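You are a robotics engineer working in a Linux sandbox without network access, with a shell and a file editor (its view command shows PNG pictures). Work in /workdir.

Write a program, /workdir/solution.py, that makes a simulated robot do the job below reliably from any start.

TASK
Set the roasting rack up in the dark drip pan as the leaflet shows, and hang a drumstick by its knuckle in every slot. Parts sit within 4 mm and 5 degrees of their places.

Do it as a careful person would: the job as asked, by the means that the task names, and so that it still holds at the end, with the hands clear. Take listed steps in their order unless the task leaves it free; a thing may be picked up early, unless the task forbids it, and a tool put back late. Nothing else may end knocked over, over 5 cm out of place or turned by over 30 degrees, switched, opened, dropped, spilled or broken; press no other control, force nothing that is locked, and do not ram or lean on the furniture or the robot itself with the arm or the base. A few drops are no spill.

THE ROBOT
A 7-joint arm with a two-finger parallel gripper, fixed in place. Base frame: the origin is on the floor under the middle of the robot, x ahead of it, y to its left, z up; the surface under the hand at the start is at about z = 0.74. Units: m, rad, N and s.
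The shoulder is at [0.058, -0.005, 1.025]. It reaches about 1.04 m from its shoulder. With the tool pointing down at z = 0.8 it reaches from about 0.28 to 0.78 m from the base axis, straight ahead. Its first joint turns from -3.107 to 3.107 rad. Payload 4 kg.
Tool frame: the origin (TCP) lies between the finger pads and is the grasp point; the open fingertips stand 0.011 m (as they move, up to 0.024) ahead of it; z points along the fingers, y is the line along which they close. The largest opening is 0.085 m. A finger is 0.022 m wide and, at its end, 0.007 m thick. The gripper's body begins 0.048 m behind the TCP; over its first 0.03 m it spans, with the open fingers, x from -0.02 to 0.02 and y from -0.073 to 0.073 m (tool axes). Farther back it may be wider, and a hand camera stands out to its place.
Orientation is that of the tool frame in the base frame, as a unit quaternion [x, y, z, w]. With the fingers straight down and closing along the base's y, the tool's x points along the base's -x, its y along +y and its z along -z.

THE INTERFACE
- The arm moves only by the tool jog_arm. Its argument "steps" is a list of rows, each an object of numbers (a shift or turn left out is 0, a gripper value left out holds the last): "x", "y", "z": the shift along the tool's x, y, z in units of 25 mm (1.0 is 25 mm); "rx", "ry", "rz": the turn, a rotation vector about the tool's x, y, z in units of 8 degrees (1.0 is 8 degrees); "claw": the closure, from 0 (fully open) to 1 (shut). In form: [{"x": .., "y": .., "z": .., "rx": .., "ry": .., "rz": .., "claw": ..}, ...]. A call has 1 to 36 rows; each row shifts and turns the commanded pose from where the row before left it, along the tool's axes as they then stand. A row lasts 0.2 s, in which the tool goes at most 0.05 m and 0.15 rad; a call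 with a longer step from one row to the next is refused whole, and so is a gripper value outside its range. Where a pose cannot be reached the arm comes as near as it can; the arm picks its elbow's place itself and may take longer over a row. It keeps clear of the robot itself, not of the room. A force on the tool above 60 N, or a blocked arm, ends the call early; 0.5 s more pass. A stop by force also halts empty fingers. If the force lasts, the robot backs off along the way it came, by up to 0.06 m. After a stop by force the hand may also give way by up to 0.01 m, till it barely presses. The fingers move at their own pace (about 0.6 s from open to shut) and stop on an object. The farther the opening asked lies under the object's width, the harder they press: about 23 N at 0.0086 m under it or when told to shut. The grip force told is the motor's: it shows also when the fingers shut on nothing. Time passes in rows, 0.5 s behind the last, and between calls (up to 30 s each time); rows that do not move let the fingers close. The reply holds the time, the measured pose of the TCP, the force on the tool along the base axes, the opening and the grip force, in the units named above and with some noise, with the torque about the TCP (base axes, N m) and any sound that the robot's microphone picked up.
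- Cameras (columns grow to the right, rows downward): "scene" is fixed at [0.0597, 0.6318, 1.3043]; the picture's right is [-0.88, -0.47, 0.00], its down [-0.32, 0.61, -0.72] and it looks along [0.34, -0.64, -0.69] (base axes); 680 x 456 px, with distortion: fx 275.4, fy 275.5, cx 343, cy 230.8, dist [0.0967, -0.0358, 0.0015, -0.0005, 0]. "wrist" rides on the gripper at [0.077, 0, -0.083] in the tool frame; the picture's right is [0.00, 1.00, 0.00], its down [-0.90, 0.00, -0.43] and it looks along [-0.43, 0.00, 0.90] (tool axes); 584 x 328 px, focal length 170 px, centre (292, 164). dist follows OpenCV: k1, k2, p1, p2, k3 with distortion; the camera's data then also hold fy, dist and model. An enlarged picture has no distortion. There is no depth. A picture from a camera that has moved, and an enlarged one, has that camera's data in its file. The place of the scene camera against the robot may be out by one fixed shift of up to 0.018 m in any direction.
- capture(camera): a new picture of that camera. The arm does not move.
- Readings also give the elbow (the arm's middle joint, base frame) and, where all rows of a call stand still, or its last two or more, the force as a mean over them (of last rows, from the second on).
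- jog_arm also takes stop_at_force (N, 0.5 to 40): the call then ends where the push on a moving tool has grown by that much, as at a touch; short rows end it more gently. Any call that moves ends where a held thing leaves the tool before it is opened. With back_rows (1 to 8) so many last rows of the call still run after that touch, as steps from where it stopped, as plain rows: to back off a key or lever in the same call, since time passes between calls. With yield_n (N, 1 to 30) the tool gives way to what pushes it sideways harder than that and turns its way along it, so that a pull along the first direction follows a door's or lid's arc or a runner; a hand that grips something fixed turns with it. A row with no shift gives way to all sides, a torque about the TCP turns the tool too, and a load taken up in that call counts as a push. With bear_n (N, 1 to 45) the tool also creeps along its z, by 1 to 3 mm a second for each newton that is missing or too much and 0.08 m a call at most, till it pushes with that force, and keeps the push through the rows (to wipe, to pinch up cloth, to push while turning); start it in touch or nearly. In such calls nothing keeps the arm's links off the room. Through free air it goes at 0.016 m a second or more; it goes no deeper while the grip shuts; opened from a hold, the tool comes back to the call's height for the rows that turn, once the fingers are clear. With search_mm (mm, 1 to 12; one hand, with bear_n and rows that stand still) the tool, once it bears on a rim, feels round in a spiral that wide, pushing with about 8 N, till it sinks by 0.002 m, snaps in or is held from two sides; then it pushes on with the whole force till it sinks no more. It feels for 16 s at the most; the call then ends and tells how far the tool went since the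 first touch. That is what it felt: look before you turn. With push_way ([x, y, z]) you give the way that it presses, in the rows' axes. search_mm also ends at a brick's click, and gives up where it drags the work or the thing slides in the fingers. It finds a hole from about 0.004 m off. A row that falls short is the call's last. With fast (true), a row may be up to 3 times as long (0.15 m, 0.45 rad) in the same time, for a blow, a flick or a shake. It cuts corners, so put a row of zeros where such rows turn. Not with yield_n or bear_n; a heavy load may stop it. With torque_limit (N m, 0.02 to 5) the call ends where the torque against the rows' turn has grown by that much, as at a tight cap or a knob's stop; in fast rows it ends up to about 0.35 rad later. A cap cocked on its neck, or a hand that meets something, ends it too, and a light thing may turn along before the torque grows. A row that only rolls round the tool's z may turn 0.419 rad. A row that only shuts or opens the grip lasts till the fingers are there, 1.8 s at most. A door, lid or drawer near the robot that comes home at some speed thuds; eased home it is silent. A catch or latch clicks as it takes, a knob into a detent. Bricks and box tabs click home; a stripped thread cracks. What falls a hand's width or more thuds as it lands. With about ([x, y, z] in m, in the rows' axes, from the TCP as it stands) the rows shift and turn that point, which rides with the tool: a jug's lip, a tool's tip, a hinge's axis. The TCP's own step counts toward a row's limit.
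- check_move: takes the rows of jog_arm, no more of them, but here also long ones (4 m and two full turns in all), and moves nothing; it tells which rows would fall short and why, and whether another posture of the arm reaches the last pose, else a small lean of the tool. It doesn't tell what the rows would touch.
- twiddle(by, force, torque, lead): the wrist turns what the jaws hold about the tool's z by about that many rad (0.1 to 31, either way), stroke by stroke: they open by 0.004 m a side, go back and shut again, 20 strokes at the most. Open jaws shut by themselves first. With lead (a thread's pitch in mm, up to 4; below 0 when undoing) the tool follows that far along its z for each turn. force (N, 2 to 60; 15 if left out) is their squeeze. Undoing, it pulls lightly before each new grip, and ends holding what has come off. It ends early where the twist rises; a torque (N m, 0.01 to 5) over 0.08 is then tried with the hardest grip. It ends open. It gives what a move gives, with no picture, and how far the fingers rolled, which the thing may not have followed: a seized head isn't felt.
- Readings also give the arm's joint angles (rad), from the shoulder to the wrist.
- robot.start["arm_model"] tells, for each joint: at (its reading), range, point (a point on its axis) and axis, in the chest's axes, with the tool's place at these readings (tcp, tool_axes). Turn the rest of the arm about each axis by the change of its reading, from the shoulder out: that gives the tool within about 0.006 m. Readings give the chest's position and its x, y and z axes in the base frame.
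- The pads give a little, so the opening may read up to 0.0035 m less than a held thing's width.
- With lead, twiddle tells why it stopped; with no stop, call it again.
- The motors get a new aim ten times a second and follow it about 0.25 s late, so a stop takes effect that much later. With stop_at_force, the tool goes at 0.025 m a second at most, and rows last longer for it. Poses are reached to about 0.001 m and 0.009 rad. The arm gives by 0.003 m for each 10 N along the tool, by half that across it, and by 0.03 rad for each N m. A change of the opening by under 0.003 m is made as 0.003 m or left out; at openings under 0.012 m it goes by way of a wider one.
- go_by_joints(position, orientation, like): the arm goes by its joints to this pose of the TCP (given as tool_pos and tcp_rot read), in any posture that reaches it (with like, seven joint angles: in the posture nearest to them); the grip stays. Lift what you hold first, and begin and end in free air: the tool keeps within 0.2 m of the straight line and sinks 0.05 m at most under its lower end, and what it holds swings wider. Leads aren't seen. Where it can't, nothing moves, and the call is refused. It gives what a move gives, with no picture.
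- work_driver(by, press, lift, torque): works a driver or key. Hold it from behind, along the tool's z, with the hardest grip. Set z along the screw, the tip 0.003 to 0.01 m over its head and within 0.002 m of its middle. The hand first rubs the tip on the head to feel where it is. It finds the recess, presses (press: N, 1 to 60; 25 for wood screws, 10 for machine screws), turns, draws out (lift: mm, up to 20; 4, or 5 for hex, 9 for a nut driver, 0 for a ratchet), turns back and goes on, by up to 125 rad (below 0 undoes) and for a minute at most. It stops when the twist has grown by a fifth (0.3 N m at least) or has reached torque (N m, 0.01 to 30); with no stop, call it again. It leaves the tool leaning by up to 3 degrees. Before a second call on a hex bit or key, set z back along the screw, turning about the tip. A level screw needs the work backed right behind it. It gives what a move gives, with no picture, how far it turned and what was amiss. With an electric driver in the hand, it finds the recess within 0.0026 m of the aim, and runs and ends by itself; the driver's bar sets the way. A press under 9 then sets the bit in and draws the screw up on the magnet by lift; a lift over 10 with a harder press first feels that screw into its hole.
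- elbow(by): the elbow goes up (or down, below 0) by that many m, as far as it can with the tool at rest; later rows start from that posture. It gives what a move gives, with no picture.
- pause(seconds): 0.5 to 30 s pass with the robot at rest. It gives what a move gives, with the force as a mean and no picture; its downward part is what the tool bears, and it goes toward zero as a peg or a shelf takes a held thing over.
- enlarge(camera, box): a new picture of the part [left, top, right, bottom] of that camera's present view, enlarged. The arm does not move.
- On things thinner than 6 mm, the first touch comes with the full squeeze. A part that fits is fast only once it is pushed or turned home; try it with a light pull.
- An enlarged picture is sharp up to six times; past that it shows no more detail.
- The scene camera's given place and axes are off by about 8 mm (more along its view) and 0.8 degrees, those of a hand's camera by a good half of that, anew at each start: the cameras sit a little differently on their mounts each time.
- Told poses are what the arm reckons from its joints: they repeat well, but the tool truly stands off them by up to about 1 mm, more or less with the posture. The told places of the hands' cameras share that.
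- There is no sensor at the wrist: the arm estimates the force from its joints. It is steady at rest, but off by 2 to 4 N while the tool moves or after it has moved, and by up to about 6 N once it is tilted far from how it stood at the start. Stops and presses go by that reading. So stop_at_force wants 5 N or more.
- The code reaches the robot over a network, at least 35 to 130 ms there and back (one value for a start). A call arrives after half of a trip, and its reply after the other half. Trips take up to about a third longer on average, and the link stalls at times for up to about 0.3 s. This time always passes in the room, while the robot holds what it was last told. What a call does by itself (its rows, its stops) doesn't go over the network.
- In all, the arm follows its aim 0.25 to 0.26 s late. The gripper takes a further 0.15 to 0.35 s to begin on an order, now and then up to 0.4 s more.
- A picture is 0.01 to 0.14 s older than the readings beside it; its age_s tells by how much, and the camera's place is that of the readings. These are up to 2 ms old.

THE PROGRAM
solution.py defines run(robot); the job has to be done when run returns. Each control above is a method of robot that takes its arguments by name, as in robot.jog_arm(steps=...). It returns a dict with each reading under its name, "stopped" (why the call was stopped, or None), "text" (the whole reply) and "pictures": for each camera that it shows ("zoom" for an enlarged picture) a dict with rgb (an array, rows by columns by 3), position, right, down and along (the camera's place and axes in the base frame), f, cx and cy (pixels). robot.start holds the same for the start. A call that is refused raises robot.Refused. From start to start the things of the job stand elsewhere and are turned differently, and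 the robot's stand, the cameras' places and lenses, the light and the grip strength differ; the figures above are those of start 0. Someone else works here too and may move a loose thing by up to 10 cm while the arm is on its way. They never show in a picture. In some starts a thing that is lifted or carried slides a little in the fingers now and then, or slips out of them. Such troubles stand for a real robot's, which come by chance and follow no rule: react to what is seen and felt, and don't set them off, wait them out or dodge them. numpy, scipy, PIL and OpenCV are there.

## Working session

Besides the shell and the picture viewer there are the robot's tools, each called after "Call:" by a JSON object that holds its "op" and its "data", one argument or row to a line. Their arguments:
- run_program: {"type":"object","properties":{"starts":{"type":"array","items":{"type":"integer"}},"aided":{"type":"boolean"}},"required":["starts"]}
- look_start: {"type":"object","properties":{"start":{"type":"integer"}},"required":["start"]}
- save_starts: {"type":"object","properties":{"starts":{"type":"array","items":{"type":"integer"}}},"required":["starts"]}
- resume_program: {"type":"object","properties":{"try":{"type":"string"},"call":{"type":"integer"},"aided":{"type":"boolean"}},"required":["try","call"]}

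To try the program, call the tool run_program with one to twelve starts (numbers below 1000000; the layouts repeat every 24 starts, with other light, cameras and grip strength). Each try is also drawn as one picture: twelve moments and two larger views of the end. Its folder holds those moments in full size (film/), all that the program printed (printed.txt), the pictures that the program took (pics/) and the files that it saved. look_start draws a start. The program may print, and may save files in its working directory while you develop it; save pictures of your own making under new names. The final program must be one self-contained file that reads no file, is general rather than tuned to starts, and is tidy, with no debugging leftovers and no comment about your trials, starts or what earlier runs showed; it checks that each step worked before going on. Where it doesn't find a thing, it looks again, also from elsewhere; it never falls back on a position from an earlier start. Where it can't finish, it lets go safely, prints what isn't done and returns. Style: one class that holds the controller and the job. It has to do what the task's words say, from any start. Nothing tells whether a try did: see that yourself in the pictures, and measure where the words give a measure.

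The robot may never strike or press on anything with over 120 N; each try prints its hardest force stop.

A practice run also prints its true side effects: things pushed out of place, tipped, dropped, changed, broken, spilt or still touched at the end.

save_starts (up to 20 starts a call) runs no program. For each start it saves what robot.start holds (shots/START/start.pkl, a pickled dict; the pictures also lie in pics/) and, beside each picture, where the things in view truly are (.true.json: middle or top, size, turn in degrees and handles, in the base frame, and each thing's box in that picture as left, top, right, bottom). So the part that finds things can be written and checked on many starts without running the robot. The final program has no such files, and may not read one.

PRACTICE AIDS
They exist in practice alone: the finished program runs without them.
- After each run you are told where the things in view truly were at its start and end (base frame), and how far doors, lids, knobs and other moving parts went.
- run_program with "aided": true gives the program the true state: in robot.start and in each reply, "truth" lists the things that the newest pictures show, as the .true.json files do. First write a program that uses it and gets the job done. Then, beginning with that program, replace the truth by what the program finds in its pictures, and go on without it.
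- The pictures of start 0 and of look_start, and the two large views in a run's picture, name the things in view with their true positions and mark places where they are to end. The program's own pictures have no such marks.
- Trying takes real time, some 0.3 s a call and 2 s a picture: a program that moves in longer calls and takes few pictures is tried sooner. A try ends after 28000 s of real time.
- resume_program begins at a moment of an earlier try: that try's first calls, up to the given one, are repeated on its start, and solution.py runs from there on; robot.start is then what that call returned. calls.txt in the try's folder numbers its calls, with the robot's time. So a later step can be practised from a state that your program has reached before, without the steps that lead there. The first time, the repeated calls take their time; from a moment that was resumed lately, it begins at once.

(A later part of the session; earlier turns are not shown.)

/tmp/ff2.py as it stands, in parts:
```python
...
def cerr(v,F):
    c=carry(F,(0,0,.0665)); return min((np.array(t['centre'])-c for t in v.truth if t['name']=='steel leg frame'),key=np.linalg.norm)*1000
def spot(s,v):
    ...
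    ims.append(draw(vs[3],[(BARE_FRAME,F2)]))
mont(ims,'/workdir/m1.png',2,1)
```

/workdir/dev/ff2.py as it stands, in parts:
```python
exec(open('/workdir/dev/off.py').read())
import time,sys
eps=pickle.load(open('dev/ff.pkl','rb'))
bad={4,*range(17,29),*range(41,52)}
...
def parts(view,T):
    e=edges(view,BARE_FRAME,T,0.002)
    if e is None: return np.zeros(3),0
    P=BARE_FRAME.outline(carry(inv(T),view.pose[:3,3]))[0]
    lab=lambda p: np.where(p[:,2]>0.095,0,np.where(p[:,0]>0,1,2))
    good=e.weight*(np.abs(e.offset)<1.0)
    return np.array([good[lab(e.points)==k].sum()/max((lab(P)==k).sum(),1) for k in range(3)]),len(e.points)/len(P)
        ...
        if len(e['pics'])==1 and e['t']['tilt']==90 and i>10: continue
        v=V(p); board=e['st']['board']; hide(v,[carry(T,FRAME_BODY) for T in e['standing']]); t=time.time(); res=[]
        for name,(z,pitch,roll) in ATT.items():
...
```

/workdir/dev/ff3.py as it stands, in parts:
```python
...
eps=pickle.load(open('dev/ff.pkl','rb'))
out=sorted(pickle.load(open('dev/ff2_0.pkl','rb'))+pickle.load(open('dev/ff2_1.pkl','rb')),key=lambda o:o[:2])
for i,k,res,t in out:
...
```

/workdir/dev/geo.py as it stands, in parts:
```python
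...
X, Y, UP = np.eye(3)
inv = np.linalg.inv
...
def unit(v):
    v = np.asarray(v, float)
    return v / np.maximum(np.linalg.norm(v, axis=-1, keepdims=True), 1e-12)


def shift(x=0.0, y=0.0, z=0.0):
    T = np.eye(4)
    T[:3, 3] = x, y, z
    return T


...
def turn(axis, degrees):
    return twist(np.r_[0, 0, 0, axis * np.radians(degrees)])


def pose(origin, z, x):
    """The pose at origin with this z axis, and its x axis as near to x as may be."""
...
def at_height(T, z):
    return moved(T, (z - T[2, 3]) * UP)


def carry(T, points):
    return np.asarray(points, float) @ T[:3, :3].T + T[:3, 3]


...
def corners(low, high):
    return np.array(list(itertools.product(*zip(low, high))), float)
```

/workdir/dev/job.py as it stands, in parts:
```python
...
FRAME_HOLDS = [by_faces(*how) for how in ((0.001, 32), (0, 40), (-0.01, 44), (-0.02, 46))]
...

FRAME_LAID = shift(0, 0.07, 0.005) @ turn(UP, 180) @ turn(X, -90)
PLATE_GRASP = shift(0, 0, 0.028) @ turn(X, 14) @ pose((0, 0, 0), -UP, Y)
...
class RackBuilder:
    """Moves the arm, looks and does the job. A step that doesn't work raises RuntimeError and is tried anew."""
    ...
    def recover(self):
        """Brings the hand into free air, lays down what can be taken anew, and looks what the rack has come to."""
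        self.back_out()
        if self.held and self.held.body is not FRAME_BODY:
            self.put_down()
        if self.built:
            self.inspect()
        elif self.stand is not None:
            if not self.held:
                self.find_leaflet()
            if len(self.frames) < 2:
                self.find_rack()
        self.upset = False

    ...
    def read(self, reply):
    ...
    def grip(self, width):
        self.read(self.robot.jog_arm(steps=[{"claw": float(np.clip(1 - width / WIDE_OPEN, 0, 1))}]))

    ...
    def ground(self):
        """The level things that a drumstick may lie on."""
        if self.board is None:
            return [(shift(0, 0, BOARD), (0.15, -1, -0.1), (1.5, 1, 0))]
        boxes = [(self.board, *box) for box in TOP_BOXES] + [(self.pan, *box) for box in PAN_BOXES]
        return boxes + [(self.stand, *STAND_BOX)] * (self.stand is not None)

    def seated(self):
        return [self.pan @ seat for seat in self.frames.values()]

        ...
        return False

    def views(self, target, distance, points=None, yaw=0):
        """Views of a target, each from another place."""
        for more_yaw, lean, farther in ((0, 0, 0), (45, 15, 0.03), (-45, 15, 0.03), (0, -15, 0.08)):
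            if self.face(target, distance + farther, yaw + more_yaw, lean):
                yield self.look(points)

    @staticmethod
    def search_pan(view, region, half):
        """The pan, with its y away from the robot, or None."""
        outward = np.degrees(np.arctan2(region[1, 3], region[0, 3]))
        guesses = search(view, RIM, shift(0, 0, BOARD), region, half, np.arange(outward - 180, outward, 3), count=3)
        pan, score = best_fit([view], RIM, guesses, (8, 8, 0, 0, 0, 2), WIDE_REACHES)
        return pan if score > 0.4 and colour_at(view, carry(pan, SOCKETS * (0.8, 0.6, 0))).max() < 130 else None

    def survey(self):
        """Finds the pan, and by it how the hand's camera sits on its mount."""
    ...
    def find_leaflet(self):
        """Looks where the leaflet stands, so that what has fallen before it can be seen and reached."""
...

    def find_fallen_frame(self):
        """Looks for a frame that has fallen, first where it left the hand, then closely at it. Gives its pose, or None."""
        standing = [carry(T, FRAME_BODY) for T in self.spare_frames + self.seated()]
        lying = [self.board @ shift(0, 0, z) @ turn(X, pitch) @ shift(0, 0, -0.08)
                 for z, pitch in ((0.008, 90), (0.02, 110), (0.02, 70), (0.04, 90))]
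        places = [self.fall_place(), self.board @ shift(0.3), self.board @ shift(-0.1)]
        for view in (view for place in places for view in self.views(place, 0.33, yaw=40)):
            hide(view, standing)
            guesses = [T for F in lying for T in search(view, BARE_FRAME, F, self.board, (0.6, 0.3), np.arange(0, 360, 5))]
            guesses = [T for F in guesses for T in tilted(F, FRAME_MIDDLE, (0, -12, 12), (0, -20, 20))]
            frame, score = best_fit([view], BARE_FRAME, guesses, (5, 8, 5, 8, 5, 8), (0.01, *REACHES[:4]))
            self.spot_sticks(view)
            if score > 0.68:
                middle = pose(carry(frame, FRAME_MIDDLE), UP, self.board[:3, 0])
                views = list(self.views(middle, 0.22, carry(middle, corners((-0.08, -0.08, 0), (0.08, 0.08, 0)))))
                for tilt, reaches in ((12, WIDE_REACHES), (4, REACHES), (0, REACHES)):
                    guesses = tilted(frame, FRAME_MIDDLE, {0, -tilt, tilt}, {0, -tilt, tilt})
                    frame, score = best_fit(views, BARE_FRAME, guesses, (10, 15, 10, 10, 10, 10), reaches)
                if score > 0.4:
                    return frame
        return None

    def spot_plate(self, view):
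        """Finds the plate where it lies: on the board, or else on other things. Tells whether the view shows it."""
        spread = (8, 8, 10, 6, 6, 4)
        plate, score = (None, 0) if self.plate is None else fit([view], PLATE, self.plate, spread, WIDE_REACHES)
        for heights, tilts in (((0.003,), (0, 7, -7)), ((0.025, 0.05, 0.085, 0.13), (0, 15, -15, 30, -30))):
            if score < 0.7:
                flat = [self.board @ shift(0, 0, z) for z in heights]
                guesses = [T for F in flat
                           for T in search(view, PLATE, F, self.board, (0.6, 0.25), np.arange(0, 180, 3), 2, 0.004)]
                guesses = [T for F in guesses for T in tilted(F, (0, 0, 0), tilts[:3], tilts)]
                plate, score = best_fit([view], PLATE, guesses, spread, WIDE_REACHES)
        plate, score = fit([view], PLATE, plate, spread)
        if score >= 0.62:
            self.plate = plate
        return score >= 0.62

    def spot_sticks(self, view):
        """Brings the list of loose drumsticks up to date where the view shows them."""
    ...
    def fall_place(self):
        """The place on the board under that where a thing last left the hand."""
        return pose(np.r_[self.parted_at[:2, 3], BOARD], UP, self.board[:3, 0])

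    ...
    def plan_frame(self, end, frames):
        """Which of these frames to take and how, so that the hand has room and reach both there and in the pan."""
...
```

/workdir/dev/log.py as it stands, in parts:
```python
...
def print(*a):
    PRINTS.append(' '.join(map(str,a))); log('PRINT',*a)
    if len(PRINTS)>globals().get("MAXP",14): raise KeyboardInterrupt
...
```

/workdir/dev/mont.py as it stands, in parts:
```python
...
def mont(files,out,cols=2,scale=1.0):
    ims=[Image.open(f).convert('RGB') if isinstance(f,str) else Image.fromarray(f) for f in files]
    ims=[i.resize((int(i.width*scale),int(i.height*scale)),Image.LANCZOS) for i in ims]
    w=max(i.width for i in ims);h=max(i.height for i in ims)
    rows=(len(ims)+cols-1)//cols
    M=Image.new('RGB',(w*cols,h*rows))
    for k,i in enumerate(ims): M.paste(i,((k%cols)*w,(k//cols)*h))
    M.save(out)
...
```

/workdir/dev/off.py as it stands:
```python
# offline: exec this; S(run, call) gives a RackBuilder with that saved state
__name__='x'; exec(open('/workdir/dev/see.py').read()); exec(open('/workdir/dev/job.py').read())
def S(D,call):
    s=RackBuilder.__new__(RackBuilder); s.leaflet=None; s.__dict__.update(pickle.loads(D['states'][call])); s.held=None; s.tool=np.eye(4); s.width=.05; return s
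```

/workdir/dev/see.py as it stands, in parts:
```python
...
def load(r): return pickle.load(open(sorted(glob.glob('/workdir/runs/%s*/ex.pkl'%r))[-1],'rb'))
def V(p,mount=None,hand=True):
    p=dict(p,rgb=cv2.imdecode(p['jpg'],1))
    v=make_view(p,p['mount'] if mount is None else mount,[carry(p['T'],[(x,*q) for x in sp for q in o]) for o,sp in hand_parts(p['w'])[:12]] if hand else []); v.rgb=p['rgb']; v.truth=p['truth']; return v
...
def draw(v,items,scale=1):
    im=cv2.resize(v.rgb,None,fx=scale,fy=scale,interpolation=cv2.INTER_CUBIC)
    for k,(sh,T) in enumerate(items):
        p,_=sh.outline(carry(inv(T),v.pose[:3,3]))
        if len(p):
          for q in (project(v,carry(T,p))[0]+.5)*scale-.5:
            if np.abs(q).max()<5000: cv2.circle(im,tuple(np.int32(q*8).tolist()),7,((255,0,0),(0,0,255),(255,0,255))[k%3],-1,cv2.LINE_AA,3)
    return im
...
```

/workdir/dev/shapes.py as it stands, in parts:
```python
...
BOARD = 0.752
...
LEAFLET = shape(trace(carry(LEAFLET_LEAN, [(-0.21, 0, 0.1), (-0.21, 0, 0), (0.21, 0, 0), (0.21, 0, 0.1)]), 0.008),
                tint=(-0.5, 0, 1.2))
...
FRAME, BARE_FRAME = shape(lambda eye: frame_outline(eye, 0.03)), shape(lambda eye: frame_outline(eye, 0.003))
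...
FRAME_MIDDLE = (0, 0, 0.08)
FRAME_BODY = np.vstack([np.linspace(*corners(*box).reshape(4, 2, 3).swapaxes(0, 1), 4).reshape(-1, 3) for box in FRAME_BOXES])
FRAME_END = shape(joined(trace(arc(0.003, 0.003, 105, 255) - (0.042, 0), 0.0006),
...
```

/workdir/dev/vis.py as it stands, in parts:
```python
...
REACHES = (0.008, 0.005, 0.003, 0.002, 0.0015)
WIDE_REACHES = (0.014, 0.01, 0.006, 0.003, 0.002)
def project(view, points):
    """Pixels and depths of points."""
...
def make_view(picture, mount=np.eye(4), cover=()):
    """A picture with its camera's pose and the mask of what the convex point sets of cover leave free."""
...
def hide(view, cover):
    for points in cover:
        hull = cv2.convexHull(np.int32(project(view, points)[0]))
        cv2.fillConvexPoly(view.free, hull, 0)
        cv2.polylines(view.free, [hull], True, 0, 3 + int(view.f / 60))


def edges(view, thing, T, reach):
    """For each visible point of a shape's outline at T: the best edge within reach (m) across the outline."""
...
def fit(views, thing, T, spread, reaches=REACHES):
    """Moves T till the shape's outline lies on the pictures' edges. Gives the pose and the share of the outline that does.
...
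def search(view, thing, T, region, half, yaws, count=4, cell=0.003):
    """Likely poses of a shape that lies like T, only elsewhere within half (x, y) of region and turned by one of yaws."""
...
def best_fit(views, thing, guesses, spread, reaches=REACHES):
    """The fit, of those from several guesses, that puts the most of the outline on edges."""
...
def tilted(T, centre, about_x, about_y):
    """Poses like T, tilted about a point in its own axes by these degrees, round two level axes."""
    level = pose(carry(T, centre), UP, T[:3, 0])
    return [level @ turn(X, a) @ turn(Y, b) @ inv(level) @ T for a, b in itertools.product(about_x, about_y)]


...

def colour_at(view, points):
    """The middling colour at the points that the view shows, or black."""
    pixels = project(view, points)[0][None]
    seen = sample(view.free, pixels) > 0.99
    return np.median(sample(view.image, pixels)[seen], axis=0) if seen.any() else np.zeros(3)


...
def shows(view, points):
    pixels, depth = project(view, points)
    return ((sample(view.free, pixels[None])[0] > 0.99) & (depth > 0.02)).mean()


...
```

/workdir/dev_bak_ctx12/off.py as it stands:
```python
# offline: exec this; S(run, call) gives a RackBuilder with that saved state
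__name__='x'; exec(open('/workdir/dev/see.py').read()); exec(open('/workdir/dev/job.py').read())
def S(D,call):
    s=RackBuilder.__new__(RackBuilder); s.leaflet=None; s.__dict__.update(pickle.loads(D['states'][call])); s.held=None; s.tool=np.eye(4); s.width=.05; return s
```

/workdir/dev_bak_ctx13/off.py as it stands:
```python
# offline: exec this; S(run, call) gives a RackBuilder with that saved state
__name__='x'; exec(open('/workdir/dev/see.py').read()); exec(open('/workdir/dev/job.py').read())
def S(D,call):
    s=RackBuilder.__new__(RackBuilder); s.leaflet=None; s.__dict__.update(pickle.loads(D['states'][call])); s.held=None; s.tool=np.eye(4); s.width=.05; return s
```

```bash
cd /workdir; cat > dev/ff4.py <<'E'
exec(open('/workdir/dev/off.py').read())
import time
eps=pickle.load(open('dev/ff.pkl','rb'))
out=sorted(pickle.load(open('dev/ff2_0.pkl','rb'))+pickle.load(open('dev/ff2_1.pkl','rb')),key=lambda o:o[:2])
exec(open('dev/ff2.py').read().split("ATT=")[1].split("out=[]")[0].split("\n",2)[2])
ims=[]
for i,k,res,t in out:
    if i not in (33,35,37,40,54,58,16,0,8,53): continue
    e=eps[i]; p=e['pics'][e['ks'].index(k)]; v=V(p); hide(v,[carry(T,FRAME_BODY) for T in e['standing']])
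    cs=[np.array(t['centre']) for t in p['truth'] if t['name']=='steel leg frame']
    px=lambda c: project(v,np.array(c))[0]
    d=lambda T: min(np.linalg.norm(px(carry(T,(0,0,.0665)))-px(c)) for c in cs)
    f=lambda r: r[3].mean()+r[3].min()
    res=[r for r in res if r[0] in('flat','a110','a70','high','a128','a55')]
    new=[]
    for r in sorted(res,key=f)[::-1][:6]:
        T=r[1]
        for a in (20,10):
            T,s=best_fit([v],BARE_FRAME,tilted(T,FRAME_MIDDLE,(0,-a,a),(0,-a,a)),(8,8,8,10,10,10),(0.012,*REACHES[:4]))
        new.append((r[0],T,s,*parts(v,T),f(r)))
    new.sort(key=f,reverse=True)
    print(i,k,' '.join('%s %.2f<-%.2f d%d|'%(r[0],f(r),r[5],d(r[1])) for r in new[:5]))
    if k in (20,18,19,41,17):
        im=draw(v,[(BARE_FRAME,r[1]) for r in new[:1]],1); cv2.putText(im,'%d %d'%(i,k),(4,16),0,.55,(255,255,0),2); ims.append(im)
mont(ims,'/workdir/m1.png',3,1)
E
time python dev/ff4.py
```

```text
0 4 a110 1.76<-1.63 d1| a128 1.73<-1.42 d1| high 1.72<-1.22 d1| high 1.26<-1.27 d11| flat 1.22<-1.21 d12|
8 60 high 1.56<-1.25 d0| a55 1.56<-1.07 d0| flat 1.56<-1.56 d0| a128 1.56<-1.21 d0| a110 1.56<-1.58 d0|
16 41 high 1.08<-1.04 d88| a128 1.03<-0.79 d87| a70 1.01<-1.01 d95| a110 0.81<-1.00 d95| flat 0.79<-1.00 d94|
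33 20 a128 1.72<-1.10 d0| flat 1.15<-1.10 d2| a110 1.13<-1.09 d5| high 1.06<-1.03 d291| a70 0.79<-0.71 d255|
33 25 high 1.09<-0.93 d145| a110 1.09<-0.90 d145| a128 0.87<-0.96 d148| a55 0.85<-0.88 d187| a55 0.81<-0.96 d136|
33 26 a128 1.56<-1.23 d1| a110 1.44<-1.26 d2| a70 1.18<-1.04 d3| a55 1.11<-1.09 d5| high 1.02<-0.92 d1|
33 27 a55 1.02<-0.97 d20| a70 0.94<-0.90 d28| a128 0.91<-0.92 d22| a110 0.68<-0.75 d146| a128 0.65<-0.75 d146|
35 48 high 1.06<-1.08 d262| a70 0.81<-0.73 d229| a128 0.80<-0.76 d242| flat 0.80<-0.78 d229| flat 0.79<-0.79 d61|
35 53 high 1.11<-0.90 d102| a110 1.09<-0.96 d101| a128 1.07<-1.10 d101| a128 1.00<-1.04 d195| a55 0.89<-0.90 d193|
35 54 flat 1.63<-1.60 d1| a110 1.62<-1.59 d0| a128 1.58<-1.20 d1| a70 1.43<-1.33 d0| a128 1.11<-0.93 d23|
35 65 high 1.02<-1.05 d265| a55 0.81<-0.73 d178| flat 0.80<-0.75 d232| a70 0.77<-0.69 d231| a128 0.72<-0.73 d240|
37 18 high 0.77<-0.72 d131| a55 0.71<-0.67 d140| a70 0.65<-0.78 d135| flat 0.60<-0.57 d139| a70 0.59<-0.59 d92|
37 19 high 1.05<-0.96 d103| a70 1.04<-1.04 d133| a110 1.02<-0.89 d134| a70 1.00<-1.05 d148| a110 0.96<-0.97 d142|
37 20 flat 1.42<-1.36 d7| a110 1.23<-1.25 d9| a128 1.17<-1.10 d38| flat 1.06<-1.06 d58| a70 0.90<-0.92 d75|
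37 25 high 1.17<-1.17 d134| a110 1.17<-1.16 d136| a70 1.16<-1.16 d125| flat 1.06<-0.91 d21| high 1.00<-0.93 d101|
40 18 a70 1.00<-0.83 d176| high 0.99<-0.91 d59| a110 0.92<-0.93 d60| a70 0.91<-0.83 d47| flat 0.90<-0.89 d60|
40 19 a128 1.79<-1.68 d0| a110 1.03<-0.77 d38| flat 0.95<-0.94 d49| a70 0.95<-0.91 d39| high 0.92<-0.88 d50|
40 20 a70 0.98<-0.82 d119| high 0.90<-0.83 d100| flat 0.82<-0.79 d99| a55 0.81<-0.81 d307| a110 0.65<-0.83 d97|
40 21 a110 1.14<-1.13 d40| high 1.14<-1.14 d40| a128 1.12<-0.87 d40| flat 1.03<-1.01 d44| flat 1.00<-0.94 d57|
53 57 flat 1.51<-1.50 d2| high 1.51<-1.45 d2| a70 1.47<-1.42 d2| a110 1.45<-1.45 d3| flat 1.29<-1.28 d15|
54 19 a110 0.88<-0.97 d38| a128 0.80<-0.96 d35| a128 0.80<-0.67 d198| high 0.74<-0.82 d40| a70 0.71<-0.70 d191|
54 30 a70 1.03<-0.84 d38| a128 1.02<-0.82 d42| a70 0.97<-0.94 d194| a110 0.93<-0.98 d38| a128 0.76<-0.64 d198|
54 31 a110 1.05<-0.91 d165| high 1.03<-1.02 d169| flat 0.97<-1.06 d171| a128 0.94<-0.90 d200| high 0.92<-0.92 d177|
54 32 flat 1.14<-1.05 d110| flat 1.09<-1.03 d44| high 1.09<-1.00 d111| a70 1.04<-0.92 d186| high 1.02<-0.96 d41|
58 17 a70 0.96<-0.82 d47| a128 0.90<-0.89 d47| flat 0.89<-0.95 d48| a110 0.82<-0.90 d51| high 0.79<-0.89 d42|
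58 18 a55 0.95<-0.75 d174| flat 0.94<-0.77 d175| a70 0.83<-0.86 d172| a128 0.78<-0.62 d181| a128 0.67<-0.59 d144|
58 19 a110 1.50<-1.24 d0| a70 1.38<-1.15 d1| flat 1.37<-1.33 d11| high 1.01<-0.95 d12| a70 0.95<-0.95 d50|
58 24 flat 1.14<-0.82 d36| a128 1.11<-0.90 d34| a55 1.06<-0.89 d136| a70 1.06<-1.04 d35| a110 0.89<-0.77 d35|
real	0m32.470s
user	0m32.504s
sys	0m0.116s
```

```bash
cd /workdir; python - <<'E'
import sys; sys.path.insert(0,'/workdir/dev'); from ed import *
s=open('dev/job.py').read()
a=s.index("    def find_fallen_frame(self):"); b=s.index("    def spot_plate(self, view):")
s=s[:a]+'''    def find_fallen_frame(self):
        """Looks for a frame that has fallen, first where it left the hand, then closely at it. Gives its pose, or None."""
        standing = [carry(T, FRAME_BODY) for T in self.spare_frames + self.seated()]
        for view in self.tour([(0.2, 0), (0.05, 0.15), (-0.16, 0), (0.36, 0), (0.24, 0.15)], 0.33, 3):
            hide(view, standing)
            frame = self.search_frame(view)
            self.spot_sticks(view)
            if frame is not None:
                middle = pose(carry(frame, FRAME_MIDDLE), UP, self.board[:3, 0])
                views = list(self.views(middle, 0.22, carry(middle, corners((-0.08, -0.08, 0), (0.08, 0.08, 0)))))
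                for tilt, reaches in ((12, WIDE_REACHES), (4, REACHES), (0, REACHES)):
                    guesses = tilted(frame, FRAME_MIDDLE, {0, -tilt, tilt}, {0, -tilt, tilt})
                    frame, score = best_fit(views, BARE_FRAME, guesses, (10, 15, 10, 10, 10, 10), reaches)
                if score > 0.4:
                    return frame
        return None

    def search_frame(self, view):
        """A frame that lies flat or leans on something, with its bar and both legs in view, or None."""
        def refined(frame, pitch, roll):
            guesses = tilted(frame, FRAME_MIDDLE, (0, -pitch, pitch), (0, -roll, roll))
            return best_fit([view], BARE_FRAME, guesses, (7, 8, 7, 9, 8, 9), (0.011, *REACHES[:4]))[0]

        frames = [refined(frame, 12, 20) for T in FALLEN_FRAMES
                  for frame in search(view, BARE_FRAME, self.board @ T, self.board, (0.6, 0.3), np.arange(0, 360, 5))]
        frames.sort(key=lambda frame: -frame_shows(view, frame))
        frame = max((refined(refined(frame, 20, 20), 10, 10) for frame in frames[:6]), key=lambda T: frame_shows(view, T))
        return frame if frame_shows(view, frame) > 0.68 else None

'''+s[b:]
s=s.replace('''    @staticmethod
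    def search_pan(''','''    def tour(self, places, distance, laps):
        """Views of where a thing last left the hand and of these places on the board, from elsewhere in each lap."""
        stops = [self.views(T, distance) for T in [self.fall_place()] + [self.board @ shift(*place) for place in places]]
        for stop in stops * laps:
            yield from itertools.islice(stop, 1)

    @staticmethod
    def search_pan(''')
s=s.replace('''FRAME_LAID = shift''','''# The ways in which a frame may have come to lie.
FALLEN_FRAMES = [shift(0, 0, z) @ turn(Y, roll) @ turn(X, pitch) @ shift(0, 0, -0.08) for z, pitch, roll in (
    (0.008, 90, 0), (0.04, 90, 0), (0.02, 70, 0), (0.02, 110, 0), (0.03, 128, 0), (0.03, 110, 30), (0.03, 110, -30))]

FRAME_LAID = shift''')
open('dev/job.py','w').write(s)
sub('vis','''def colour_at(view, points):''','''def frame_shows(view, frame):
    """How much of a frame lies on edges. The worst of its bar and two legs counts half, since a corner passes for two."""
    found = edges(view, BARE_FRAME, frame, 0.002)
    if not found:
        return 0.0
    outline = BARE_FRAME.outline(carry(inv(frame), view.pose[:3, 3]))[0]
    whole, seen = (np.where(points[:, 2] > 0.095, 2, points[:, 0] > 0) for points in (outline, found.points))
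    shares = np.bincount(seen, found.weight * (np.abs(found.offset) < 1), 3) / np.bincount(whole, minlength=3)
    return (shares.mean() + shares.min()) / 2


def colour_at(view, points):''')
E
grep -n "def find_sticks" -A 12 dev/job.py
cat > dev/ff5.py <<'E'
exec(open('/workdir/dev/off.py').read())
import time
eps=pickle.load(open('dev/ff.pkl','rb')); got={}
for i,k in [(37,18),(40,19),(40,18),(33,20),(58,19),(58,17),(16,41),(54,19),(9,32),(8,60),(31,44),(53,57),(37,19),(62,18)][int(sys.argv[1])::2]:
    e=eps[i]; p=e['pics'][e['ks'].index(k)]; v=V(p); hide(v,[carry(T,FRAME_BODY) for T in e['standing']])
    s=RackBuilder.__new__(RackBuilder); s.leaflet=None; s.__dict__.update(e['st']); s.held=None; t=time.time()
    T=s.search_frame(v); got[i,k]=T
    print(i,k,None if T is None else (round(frame_shows(v,T),2),np.rint(1000*(carry(T,(0,0,.0665))-e['t']['centre'])),round(np.degrees(np.arccos(T[2,2]))),e['t']['tilt']),'%.0fs'%(time.time()-t),flush=True)
pickle.dump(got,open('dev/ff5_%s.pkl'%sys.argv[1],'wb'))
E
OMP_NUM_THREADS=1 python dev/ff5.py 0 & OMP_NUM_THREADS=1 python dev/ff5.py 1; wait
```

```text
498:    def find_sticks(self, side):
499-        """Looks for the drumsticks that are missing: briefly while others are at hand, else from all sides."""
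500-        if not self.lying:
501-            self.find_leaflet()
502-        places = ((0.22, 0), (-0.22, 0), (0, 0.15), (0.4, 0), (-0.4, 0), (0.2, 0.15), (-0.2, 0.15))
503-        tours = [self.views(place, 0.34) for place in [self.fall_place()] + [self.board @ shift(side * x, y) for x, y in places]]
504-        for tour in tours * (1 if self.lying else 4):
505-            if len(self.lying) + len(self.hung) < 8 and (view := next(tour, None)):
506-                self.spot_sticks(view)
507-        self.none_left = not self.lying
508-
509-    def fall_place(self):
510-        """The place on the board under that where a thing last left the hand."""
37 18 (np.float64(0.75), array([ 5., -3., -5.]), 109, 109) 7s
40 19 (np.float64(0.82), array([ 1., -2., -3.]), 125, 121) 7s
40 18 None 7s
33 20 (np.float64(0.84), array([ 1., -1.,  1.]), 120, 124) 7s
58 17 None 7s
58 19 (np.float64(0.7), array([ -0., -30., -35.]), 82, 108) 7s
54 19 None 7s
16 41 (np.float64(0.74), array([-221.,  -51.,   23.]), 141, 86) 7s
8 60 (np.float64(0.78), array([-1., -1.,  2.]), 108, 109) 7s
9 32 (np.float64(0.75), array([ 5.,  2., 19.]), 86, 89) 7s
53 57 (np.float64(0.76), array([1., 1., 6.]), 101, 102) 7s
31 44 (np.float64(0.82), array([-0., -3.,  1.]), 77, 84) 7s
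62 18 None 7s
37 19 None 7s
```

```bash
cd /workdir; cat > dev/ff6.py <<'E'
exec(open('/workdir/dev/off.py').read())
eps=pickle.load(open('dev/ff.pkl','rb')); got={**pickle.load(open('dev/ff5_0.pkl','rb')),**pickle.load(open('dev/ff5_1.pkl','rb'))}
ims=[]
for i,k in [(16,41),(58,19),(40,18),(54,19)]:
    e=eps[i]; p=e['pics'][e['ks'].index(k)]; v=V(p); hide(v,[carry(T,FRAME_BODY) for T in e['standing']])
    v.rgb=np.uint8(v.rgb*(0.5+0.5*v.free[...,None]))
    ims.append(draw(v,[(BARE_FRAME,got[i,k])] if got[i,k] is not None else []))
    print([ (t['centre'],t['tilt']) for t in p['truth'] if t['name']=='steel leg frame'])
mont(ims,'/workdir/m1.png',2,1)
E
python dev/ff6.py
```

```text
[([0.51, 0.42, 0.822], 0), ([0.546, 0.327, 0.774], 86)]
[([0.742, 0.026, 0.824], 2), ([0.624, 0.103, 0.776], 108)]
[([0.789, -0.035, 0.824], 2), ([0.787, 0.283, 0.783], 121)]
[([0.751, -0.078, 0.824], 2), ([0.628, 0.0, 0.77], 94)]
```

View /workdir/m1.png

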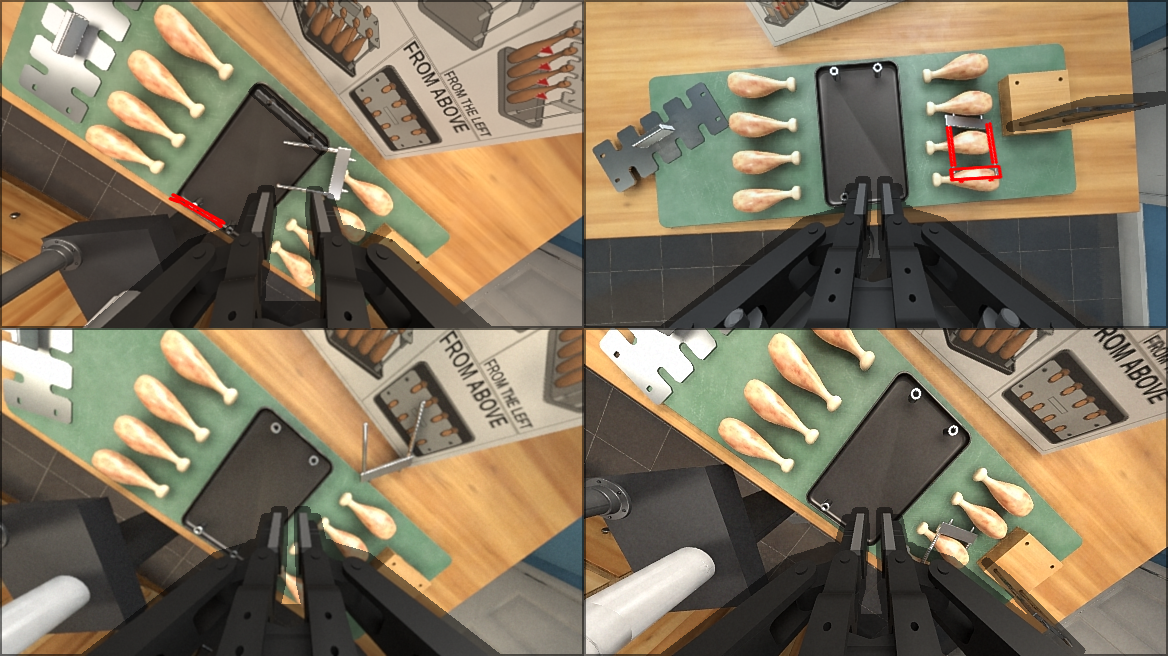

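```bash
cd /workdir; python - <<'E'
import sys; sys.path.insert(0,'/workdir/dev'); from ed import *
sub('vis','''    if not found:
        return 0.0
    outline = BARE''','''    if not found or abs(unit(carry(inv(frame), view.pose[:3, 3]))[1]) < 0.4:
        return 0.0
    outline = BARE''')
sub('vis','''    """How much of a frame lies on edges. The worst of its bar and two legs counts half, since a corner passes for two."""''',
'''    """How plainly a frame's face shows. The worst of its bar and legs counts half, since any corner passes for two of them."""''')
sub('vis','''    shares = np.bincount(seen, found.weight * (np.abs(found.offset) < 1), 3) / np.bincount(whole, minlength=3)
''','''    shares = 0.35 + np.bincount(seen, found.weight * (np.abs(found.offset) < 1) - 0.35, 3) / np.bincount(whole)
''')
sub('job','''        frame = max((refined(refined(frame, 20, 20), 10, 10) for frame in frames[:6]), key=lambda T: frame_shows(view, T))
''','''        frames = [refined(refined(frame @ flip, 20, 20), 10, 10) for frame in frames[:6] for flip in END_FOR_END]
        frame = max(frames, key=lambda frame: frame_shows(view, frame))
''')
sub('job','''
FRAME_LAID = shift''','''END_FOR_END = np.eye(4), shift(0, 0, 0.121) @ turn(Y, 180)

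FRAME_LAID = shift''')
sub('job','''                for tilt, reaches in ((12, WIDE_REACHES), (4, REACHES), (0, REACHES)):
                    guesses = tilted(frame, FRAME_MIDDLE, {0, -tilt, tilt}, {0, -tilt, tilt})
''','''                for tilt, reaches in ((12, WIDE_REACHES), (4, REACHES), (0, REACHES)):
                    guesses = [T for flip in END_FOR_END for T in tilted(frame @ flip, FRAME_MIDDLE, *2 * [{0, -tilt, tilt}])]
''')
sub('job','''        tours = [self.views(place, 0.34) for place in [self.fall_place()] + [self.board @ shift(side * x, y) for x, y in places]]
        for tour in tours * (1 if self.lying else 4):
            if len(self.lying) + len(self.hung) < 8 and (view := next(tour, None)):
                self.spot_sticks(view)
''','''        tour = self.tour([(side * x, y) for x, y in places], 0.34, 1 if self.lying else 4)
        while len(self.lying) + len(self.hung) < 8 and (view := next(tour, None)):
            self.spot_sticks(view)
''')
sub('job','''            if not self.held:
                self.find_leaflet()
''','''            if not self.held:
                self.grip(max(self.width, 0.034))
                self.find_leaflet()
''')
E
grep -n "END_FOR_END =" -B4 -A3 dev/job.py
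sed -i 's/for i,k in \[.*\]\[int/for i,k in [(i,k) for i,e in enumerate(eps) if i in (0,2,8,9,10,16,29,31,33,35,37,40,52,53,54,56,57,58,62,15) for k in e["ks"]][int/' dev/ff5.py
OMP_NUM_THREADS=1 python dev/ff5.py 0 > /tmp/a0 & OMP_NUM_THREADS=1 python dev/ff5.py 1 > /tmp/a1; wait; sort -n /tmp/a0 /tmp/a1 | sed 's/np.float64//; s/array//'
```

```text
36-
37-# The ways in which a frame may have come to lie.
38-FALLEN_FRAMES = [shift(0, 0, z) @ turn(Y, roll) @ turn(X, pitch) @ shift(0, 0, -0.08) for z, pitch, roll in (
39-    (0.008, 90, 0), (0.04, 90, 0), (0.02, 70, 0), (0.02, 110, 0), (0.03, 128, 0), (0.03, 110, 30), (0.03, 110, -30))]
40:END_FOR_END = np.eye(4), shift(0, 0, 0.121) @ turn(Y, 180)
41-
42-FRAME_LAID = shift(0, 0.07, 0.005) @ turn(UP, 180) @ turn(X, -90)
43-PLATE_GRASP = shift(0, 0, 0.028) @ turn(X, 14) @ pose((0, 0, 0), -UP, Y)
0 4 ((0.88), ([ 2.,  2., -1.]), 116, 114) 8s
2 23 ((0.96), ([0., 1., 7.]), 80, 82) 8s
8 60 ((0.78), ([-1., -1.,  2.]), 108, 109) 8s
9 32 ((0.83), ([ 5.,  2., 19.]), 86, 89) 8s
10 49 ((0.99), ([-2., -1.,  3.]), 117, 116) 8s
15 17 None 8s
15 18 None 8s
15 19 None 8s
15 20 None 8s
16 41 None 8s
29 17 ((0.89), ([-2., -1.,  1.]), 97, 102) 8s
31 44 ((0.85), ([-0., -3.,  1.]), 77, 84) 8s
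33 20 ((0.84), ([ 1., -1.,  1.]), 120, 124) 8s
33 25 None 8s
33 26 ((0.76), ([-1.,  2.,  4.]), 122, 124) 8s
33 27 None 8s
35 48 None 8s
35 53 None 8s
35 54 ((0.81), ([ 2., -0., -2.]), 106, 106) 8s
35 65 None 8s
37 18 ((0.75), ([ 5., -3., -5.]), 109, 109) 8s
37 19 None 9s
37 20 ((0.72), ([ 57.,  -9., -57.]), 114, 109) 8s
37 25 None 8s
40 18 None 9s
40 19 ((0.82), ([ 1., -2., -3.]), 125, 121) 9s
40 20 ((0.9), ([-4., -1.,  5.]), 122, 121) 8s
40 21 ((0.86), ([-1.,  1.,  5.]), 121, 121) 8s
52 45 ((0.92), ([3., 1., 4.]), 83, 87) 8s
53 57 ((0.84), ([1., 1., 6.]), 101, 102) 8s
54 19 None 8s
54 30 None 8s
54 31 None 8s
54 32 None 8s
56 67 ((0.82), ([ 1., -1.,  1.]), 102, 107) 8s
57 83 ((0.96), ([ 0., -1.,  2.]), 91, 93) 8s
58 17 None 8s
58 18 None 8s
58 19 ((0.7), ([ -0., -30., -35.]), 82, 108) 8s
58 24 None 8s
62 18 None 8s
62 19 None 9s
62 20 None 8s
62 21 None 8s
```

```bash
cd /workdir; cat > dev/ff7.py <<'E'
exec(open('/workdir/dev/off.py').read())
eps=pickle.load(open('dev/ff.pkl','rb'))
for i,k,kk in [(16,41,41),(54,19,34),(54,30,34),(58,19,25),(37,20,26)]:
    e=eps[i]; p=e['pics'][e['ks'].index(k)]; v=V(p); hide(v,[carry(T,FRAME_BODY) for T in e['standing']])
    D=load(e['run']); T=[T for j,n,T,s in D['fits'] if j==kk+4 and n=='BARE_FRAME'][-1]
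    T2,s=fit([v],BARE_FRAME,T,(7,8,7,9,8,9),(0.011,*REACHES[:4]))
    b=e['st']['board']
    print(i,k,frame_shows(v,T),frame_shows(v,T2),s,shows(v,carry(T,BARE_FRAME.outline(UP)[0])),np.rint(1000*carry(inv(b),carry(T,FRAME_MIDDLE))),np.degrees(np.arccos(T[2,2])),np.degrees(np.arcsin(T[2,0])))
    for F in FALLEN_FRAMES: print('   ',[int(1000*np.linalg.norm((carry(G,FRAME_MIDDLE)-carry(T,FRAME_MIDDLE))[:2])) for G in search(v,BARE_FRAME,b@F,b,(0.6,0.3),np.arange(0,360,5),8)],end='')
    print()
E
python dev/ff7.py
```

```text
16 41 0.5808882115506049 0.7423214506555147 0.94496506 0.7340425531914894 [103.  89.  24.] 82.17591316897966 -1.3852039249261823
    [171, 386, 362, 261, 8, 145, 350, 165]    [155, 235, 259, 356, 143, 240, 171, 281]    [374, 162, 252, 351, 291, 158, 360, 142]    [167, 374, 236, 292, 158, 351, 0, 142]    [157, 244, 368, 254, 283, 154, 144, 355]    [166, 360, 340, 275, 257, 331, 284, 300]    [161, 155, 155, 346, 363, 278, 392, 349]
54 19 0.3679188098673831 0.4491111315786164 0.7921165 0.6329787234042553 [204. -32.  16.] 89.49740801559503 13.619533799689156
    [265, 221, 376, 303, 153, 191, 85, 286]    [257, 312, 65, 227, 277, 291, 192, 287]    [262, 336, 282, 221, 334, 257, 279, 313]    [262, 283, 223, 78, 188, 295, 138, 369]    [227, 316, 70, 263, 189, 281, 286, 347]    [357, 291, 434, 278, 505, 103, 268, 61]    [307, 261, 128, 342, 75, 354, 220, 455]
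54 30 0.4015596836505944 0.4469836037609035 0.781213 0.5212765957446809 [204. -32.  16.] 89.49740801559503 13.619533799689156
    [221, 284, 374, 191, 132, 299, 153, 185]    [312, 227, 277, 289, 192, 67, 364, 335]    [336, 282, 221, 86, 313, 334, 128, 279]    [283, 223, 80, 295, 371, 138, 322, 190]    [225, 315, 281, 72, 189, 354, 130, 347]    [355, 434, 277, 103, 505, 280, 131, 501]    [307, 128, 77, 220, 354, 342, 304, 452]
58 19 0.4247124764167062 0.6813989560008966 0.6958164 1.0 [213. -25.  19.] 105.7836035764994 5.106393860457762
    [71, 104, 47, 139, 36, 10, 29, 368]    [276, 86, 108, 14, 49, 321, 623, 111]    [95, 4, 217, 27, 64, 279, 65, 124]    [64, 98, 124, 4, 47, 27, 28, 297]    [24, 89, 31, 354, 30, 50, 7, 55]    [70, 54, 18, 85, 443, 355, 85, 446]    [64, 87, 117, 365, 30, 110, 326, 351]
37 20 0.49788283705738334 0.6869935619205583 0.71645075 1.0 [217.  94.  21.] 104.00078224428597 -6.200509958819117
    [61, 32, 121, 121, 366, 14, 176, 124]    [327, 46, 70, 107, 98, 353, 187, 128]    [59, 41, 182, 142, 107, 253, 20, 342]    [55, 110, 350, 20, 115, 182, 126, 73]    [52, 70, 332, 185, 12, 128, 110, 254]    [57, 18, 117, 82, 189, 182, 470, 99]    [50, 103, 70, 117, 180, 397, 316, 129]
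```

```bash
cd /workdir; python - <<'E'
import sys; sys.path.insert(0,'/workdir/dev'); from ed import *
s=open('dev/job.py').read()
a=s.index("    def find_fallen_frame(self):"); b=s.index("    def spot_plate(self, view):")
s=s[:a]+'''    def find_fallen_frame(self):
        """Looks for a frame that has fallen, first from afar, then closely at what may be one. Gives its pose, or None."""
        standing = [carry(T, FRAME_BODY) for T in self.spare_frames + self.seated()]
        for view in self.tour([(0.2, 0), (0.05, 0.15), (-0.16, 0), (0.36, 0), (0.24, 0.15)], 0.33, 3):
            hide(view, standing)
            frame = search_frame(view, self.board, (0.6, 0.3))
            likely = frame_shows(view, frame) > 0.66
            self.spot_sticks(view)
            if likely:
                middle = pose(carry(frame, FRAME_MIDDLE), UP, self.board[:3, 0])
                views = list(self.views(middle, 0.22, carry(middle, corners((-0.09, -0.09, 0), (0.09, 0.09, 0)))))
                frames = [frame] + [search_frame(close, at_height(middle, BOARD), (0.13, 0.13)) for close in views[:3]]
                for tilt, reaches in ((12, WIDE_REACHES), (4, REACHES), (0, REACHES)):
                    guesses = [T for F in frames for T in tilted(F, FRAME_MIDDLE, {0, -tilt, tilt}, {0, -tilt, tilt})]
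                    frame, score = best_fit(views, BARE_FRAME, guesses, (10, 15, 10, 10, 10, 10), reaches)
                    frames = [frame]
                if score > 0.4:
                    return frame
        return None

'''+s[b:]
a=s.index("# The ways in which a frame may have come to lie."); b=s.index("FRAME_LAID = ")
s=s[:a]+s[b:]
open('dev/job.py','w').write(s)
sub('shapes','''FRAME_BODY = np''','''FALLEN_FRAMES = [shift(0, 0, z) @ turn(Y, roll) @ turn(X, pitch) @ shift(0, 0, -FRAME_MIDDLE[2]) for z, pitch, roll in (
    (0.008, 90, 0), (0.04, 90, 0), (0.02, 70, 0), (0.02, 110, 0), (0.03, 128, 0), (0.03, 110, 30), (0.03, 110, -30))]
FRAME_BODY = np''')
sub('vis','''    shares = 0.35 + np.bincount(seen, found.weight * (np.abs(found.offset) < 1) - 0.35, 3) / np.bincount(whole)
    return (shares.mean() + shares.min()) / 2
''','''    on_edge = found.weight * (np.abs(found.offset) < np.maximum(0.001 * found.per_metre, 1))
    shares = 0.35 + np.bincount(seen, on_edge - 0.35, 3) / np.bincount(whole)
    return (shares.mean() + shares.min()) / 2


def search_frame(view, ground, half):
    """The pose of what looks most like a frame that lies, flat or on other things, within half (x, y) of ground."""
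    def refined(frame, pitch, roll):
        guesses = tilted(frame, FRAME_MIDDLE, (0, -pitch, pitch), (0, -roll, roll))
        return best_fit([view], BARE_FRAME, guesses, (7, 8, 7, 9, 8, 9), (0.011, *REACHES[:4]))[0]

    frames = [refined(frame, 12, 20) for T in FALLEN_FRAMES
              for frame in search(view, BARE_FRAME, ground @ T, ground, half, np.arange(0, 360, 5))]
    frames.sort(key=lambda frame: -frame_shows(view, frame))
    flips = np.eye(4), shift(0, 0, 0.121) @ turn(Y, 180)
    frames = [refined(refined(frame @ flip, 20, 20), 10, 10) for frame in frames[:6] for flip in flips]
    return max(frames, key=lambda frame: frame_shows(view, frame))
''')
E
cat > dev/ff8.py <<'E'
exec(open('/workdir/dev/off.py').read())
import time
cases=[('052_start169',19,23),('052_start153',20,24),('052_start152',20,24),('052_start168',19,23),('052_start151',17,21),('052_start154',40,44),('052_start169',25,29),('052_start150',23,27),('052_start153',54,58),('052_start168',67,71)]
for r,k0,k1 in cases[int(sys.argv[1])::2]:
    D=load(r); t=time.time(); frame=[T for j,n,T,s in D['fits'] if j==k0 and n=='BARE_FRAME'][0]
    board=pickle.loads(D['states'][min(D['states'])])['board']
    views=[V(p) for p in D['pics'][k0+1:k1+1]]; middle=pose(carry(frame,FRAME_MIDDLE),UP,board[:3,0])
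    cs=[np.array(t['centre']) for v in views for t in v.truth if t['name']=='steel leg frame'] or [np.zeros(3)]
    d=lambda T: int(1000*min(np.linalg.norm(carry(T,(0,0,.0665))-c) for c in cs))
    frames=[frame]+[search_frame(c,at_height(middle,BOARD),(0.13,0.13)) for c in views[:3]]
    txt=str([(d(T),round(float(frame_shows(v,T)),2)) for T,v in zip(frames,[V(D['pics'][k0])]+views)])
    for tilt, reaches in ((12, WIDE_REACHES), (4, REACHES), (0, REACHES)):
        guesses = [T for F in frames for T in tilted(F, FRAME_MIDDLE, {0, -tilt, tilt}, {0, -tilt, tilt})]
        frame, score = best_fit(views, BARE_FRAME, guesses, (10, 15, 10, 10, 10, 10), reaches); frames=[frame]
    print(r,k0,txt,'->',d(frame),'%.2f'%score,[round(float(frame_shows(v,frame)),2) for v in views],'%.0fs'%(time.time()-t),flush=True)
E
OMP_NUM_THREADS=1 python dev/ff8.py 0 & OMP_NUM_THREADS=1 python dev/ff8.py 1; wait
```

```text
052_start169 19 [(31, 0.66), (5, 0.71), (2, 0.81), (4, 0.82)] -> 2 0.62 [0.6, 0.65, 0.38, 0.54] 22s
052_start153 20 [(51, 0.68), (2, 0.75), (3, 0.77), (16, 0.61)] -> 2 0.62 [0.76, 0.7, 0.5, 0.7] 22s
052_start152 20 [(277, 0.48), (345, 0.39), (343, 0.46), (414, 0.4)] -> 270 0.38 [0.17, 0.17, 0.2, 0.22] 22s
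052_start168 19 [(255, 0.44), (336, 0.4), (324, 0.48), (412, 0.38)] -> 251 0.45 [0.24, 0.18, 0.25, 0.27] 22s
052_start151 17 [(4, 0.92), (5, 0.53), (14, 0.5), (4, 0.62)] -> 2 0.51 [0.58, 0.48, 0.46, 0.56] 21s
052_start154 40 [(93, 0.36), (120, 0.35), (62, 0.5), (47, 0.29)] -> 62 0.36 [0.22, 0.16, 0.15, 0.24] 22s
052_start169 25 [(4, 0.82), (14, 0.61), (2, 0.71), (3, 0.78)] -> 3 0.63 [0.54, 0.69, 0.69, 0.58] 21s
052_start150 23 [(201, 0.43), (165, 0.48), (67, 0.42), (170, 0.42)] -> 203 0.36 [0.23, 0.15, 0.21, 0.21] 21s
052_start153 54 [(10, 0.97), (8, 0.68), (4, 0.81), (3, 0.76)] -> 0 0.63 [0.53, 0.63, 0.65, 0.42] 22s
052_start168 67 [(4, 0.8), (1, 0.73), (4, 0.82), (2, 0.8)] -> 1 0.64 [0.68, 0.87, 0.72, 0.81] 22s
```

```bash
cd /workdir; python - <<'E'
import sys; sys.path.insert(0,'/workdir/dev'); from ed import *
sub('job','''                    frame, score = best_fit(views, BARE_FRAME, guesses, (10, 15, 10, 10, 10, 10), reaches)
                    frames = [frame]
                if score > 0.4:
                    return frame
''','''                    frames = best_fit(views, BARE_FRAME, guesses, (10, 15, 10, 10, 10, 10), reaches)[:1]
                if any(frame_shows(close, frames[0]) > 0.43 for close in views):
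                    return frames[0]
''')
E
cat > dev/ff9.py <<'E'
exec(open('/workdir/dev/off.py').read())
import json,time
eps=pickle.load(open('dev/ff.pkl','rb')); got={**pickle.load(open('dev/ff5_0.pkl','rb')),**pickle.load(open('dev/ff5_1.pkl','rb'))}
def leaf(s,views):
    places = itertools.product(np.arange(-0.12, 0.13, 0.03), np.arange(0.19, 0.29, 0.02), range(-16, 17, 8))
    guesses = [s.board @ shift(x, y, -0.012) @ turn(UP, yaw) for x, y, yaw in places]
    return max((best_fit([v], LEAFLET, guesses, (15, 15, 0, 0, 0, 4), (0.02, 0.01, 0.005, 0.003)) for v in views),key=lambda r:r[1])
def mk(e):
    s=RackBuilder.__new__(RackBuilder); s.leaflet=None; s.__dict__.update(e['st']); s.held=None; return s
def tryplan(s,T):
    for end in (1,-1):
        try:
            f,h=s.plan_frame(end,[T]); print('   end',end,'hold',[x is h for x in FRAME_HOLDS].index(True),h.merit)
        except RuntimeError as x: print('   end',end,x)
e=eps[40]; s=mk(e); T=got[40,20]; print('no leaflet'); tryplan(s,T)
s.leaflet,sc=leaf(s,[V(e['pics'][1])]); print(sc,np.rint(1000*carry(inv(s.board),s.leaflet[:3,3]))); tryplan(s,T)
# start 16
def PV(n):
    j=json.load(open('runs/051_start16/pics/%s.json'%n)); j['rgb']=cv2.imread('runs/051_start16/pics/%s.png'%n)[...,::-1].copy(); v=make_view(j); v.rgb=j['rgb']; return v
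v=PV('050_wrist'); s=mk(e); pan=s.search_pan(v,shift(0.5,0.15,BOARD),(0.3,0.4)); s.board=s.pan=pan; s.stand=pan@shift(.35,.03,.03); s.lying=[]
s.spot_sticks(v); ims=[]
for n in ('045_wrist','047_wrist','050_wrist','052_wrist'):
    v=PV(n); T=search_frame(v,s.board,(0.6,0.3)); print(n,frame_shows(v,T),carry(T,(0,0,.0665))); ims.append(draw(v,[(BARE_FRAME,T)]))
    if frame_shows(v,T)>.7: keep=T
mont(ims,'/workdir/m1.png',2,1)
print('no leaflet'); tryplan(s,keep)
s.leaflet,sc=leaf(s,[PV('047_wrist'),PV('050_wrist')]); print(sc,np.rint(1000*carry(inv(s.board),s.leaflet[:3,3])),np.rint(1000*carry(inv(s.board),carry(keep,[(0,0,0),(0,0,.11)])))); tryplan(s,keep)
pickle.dump((s.__dict__,keep),open('dev/ff16.pkl','wb'))
E
python dev/ff9.py
```

```text
no leaflet
   end 1 hold 50 0
   end -1 hold 50 0
0.8555232724294561 [ -8. 258. -12.]
   end 1 hold 50 0
   end -1 hold 50 0
045_wrist 0.5240649065464877 [0.66 0.15 0.79]
047_wrist 0.6391188041380449 [0.83 0.09 0.76]
050_wrist 0.5971391801531093 [0.67 0.52 0.79]
052_wrist 0.5725400460375705 [ 0.58 -0.05  0.75]
no leafletTraceback (most recent call last):
  File "/workdir/dev/ff9.py", line 26, in <module>
    print('no leaflet'); tryplan(s,keep)
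                                   ^^^^
NameError: name 'keep' is not defined
```

View /workdir/m1.png

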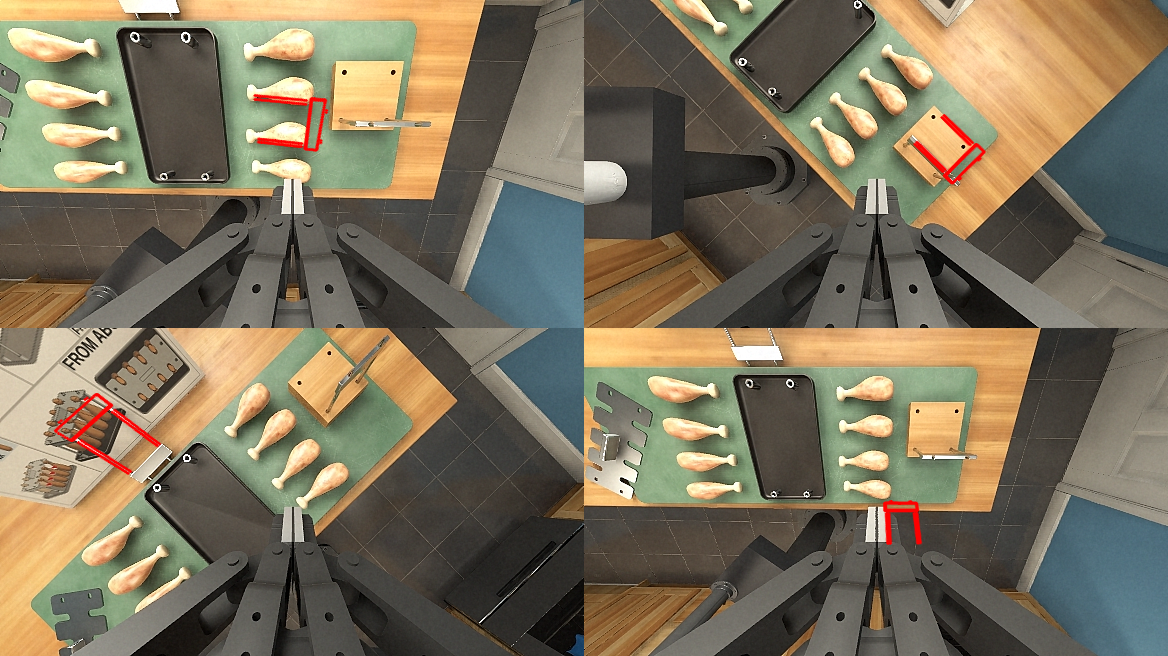

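```bash
cd /workdir; sed -i "s/for n in ('045_wrist','047_wrist','050_wrist','052_wrist'):/for n in ('055_wrist','068_zoom','070_wrist','073_wrist'):/; s/^e=eps\[40\].*/e=eps[40]/; /^s.leaflet,sc=leaf(s,\[V(e/d; s/\[PV('047_wrist'),PV('050_wrist')\]/[PV('055_wrist')]/" dev/ff9.py; python dev/ff9.py
```

```text
055_wrist 0.724498329393329 [0.65 0.5  0.78]
068_zoom 0.5938973203612052 [0.64 0.49 0.79]
070_wrist 0.5320684879571833 [0.66 0.26 0.76]
073_wrist 0.6319536903613303 [0.83 0.09 0.75]
no leaflet
   end 1 hold 4 4
   end -1 hold 22 4
0.832658200656557 [-27. 249. -12.] [[-39. 280.  62.]
 [-38. 182.  12.]]
   end 1 hold 4 4
   end -1 hold 22 4
```

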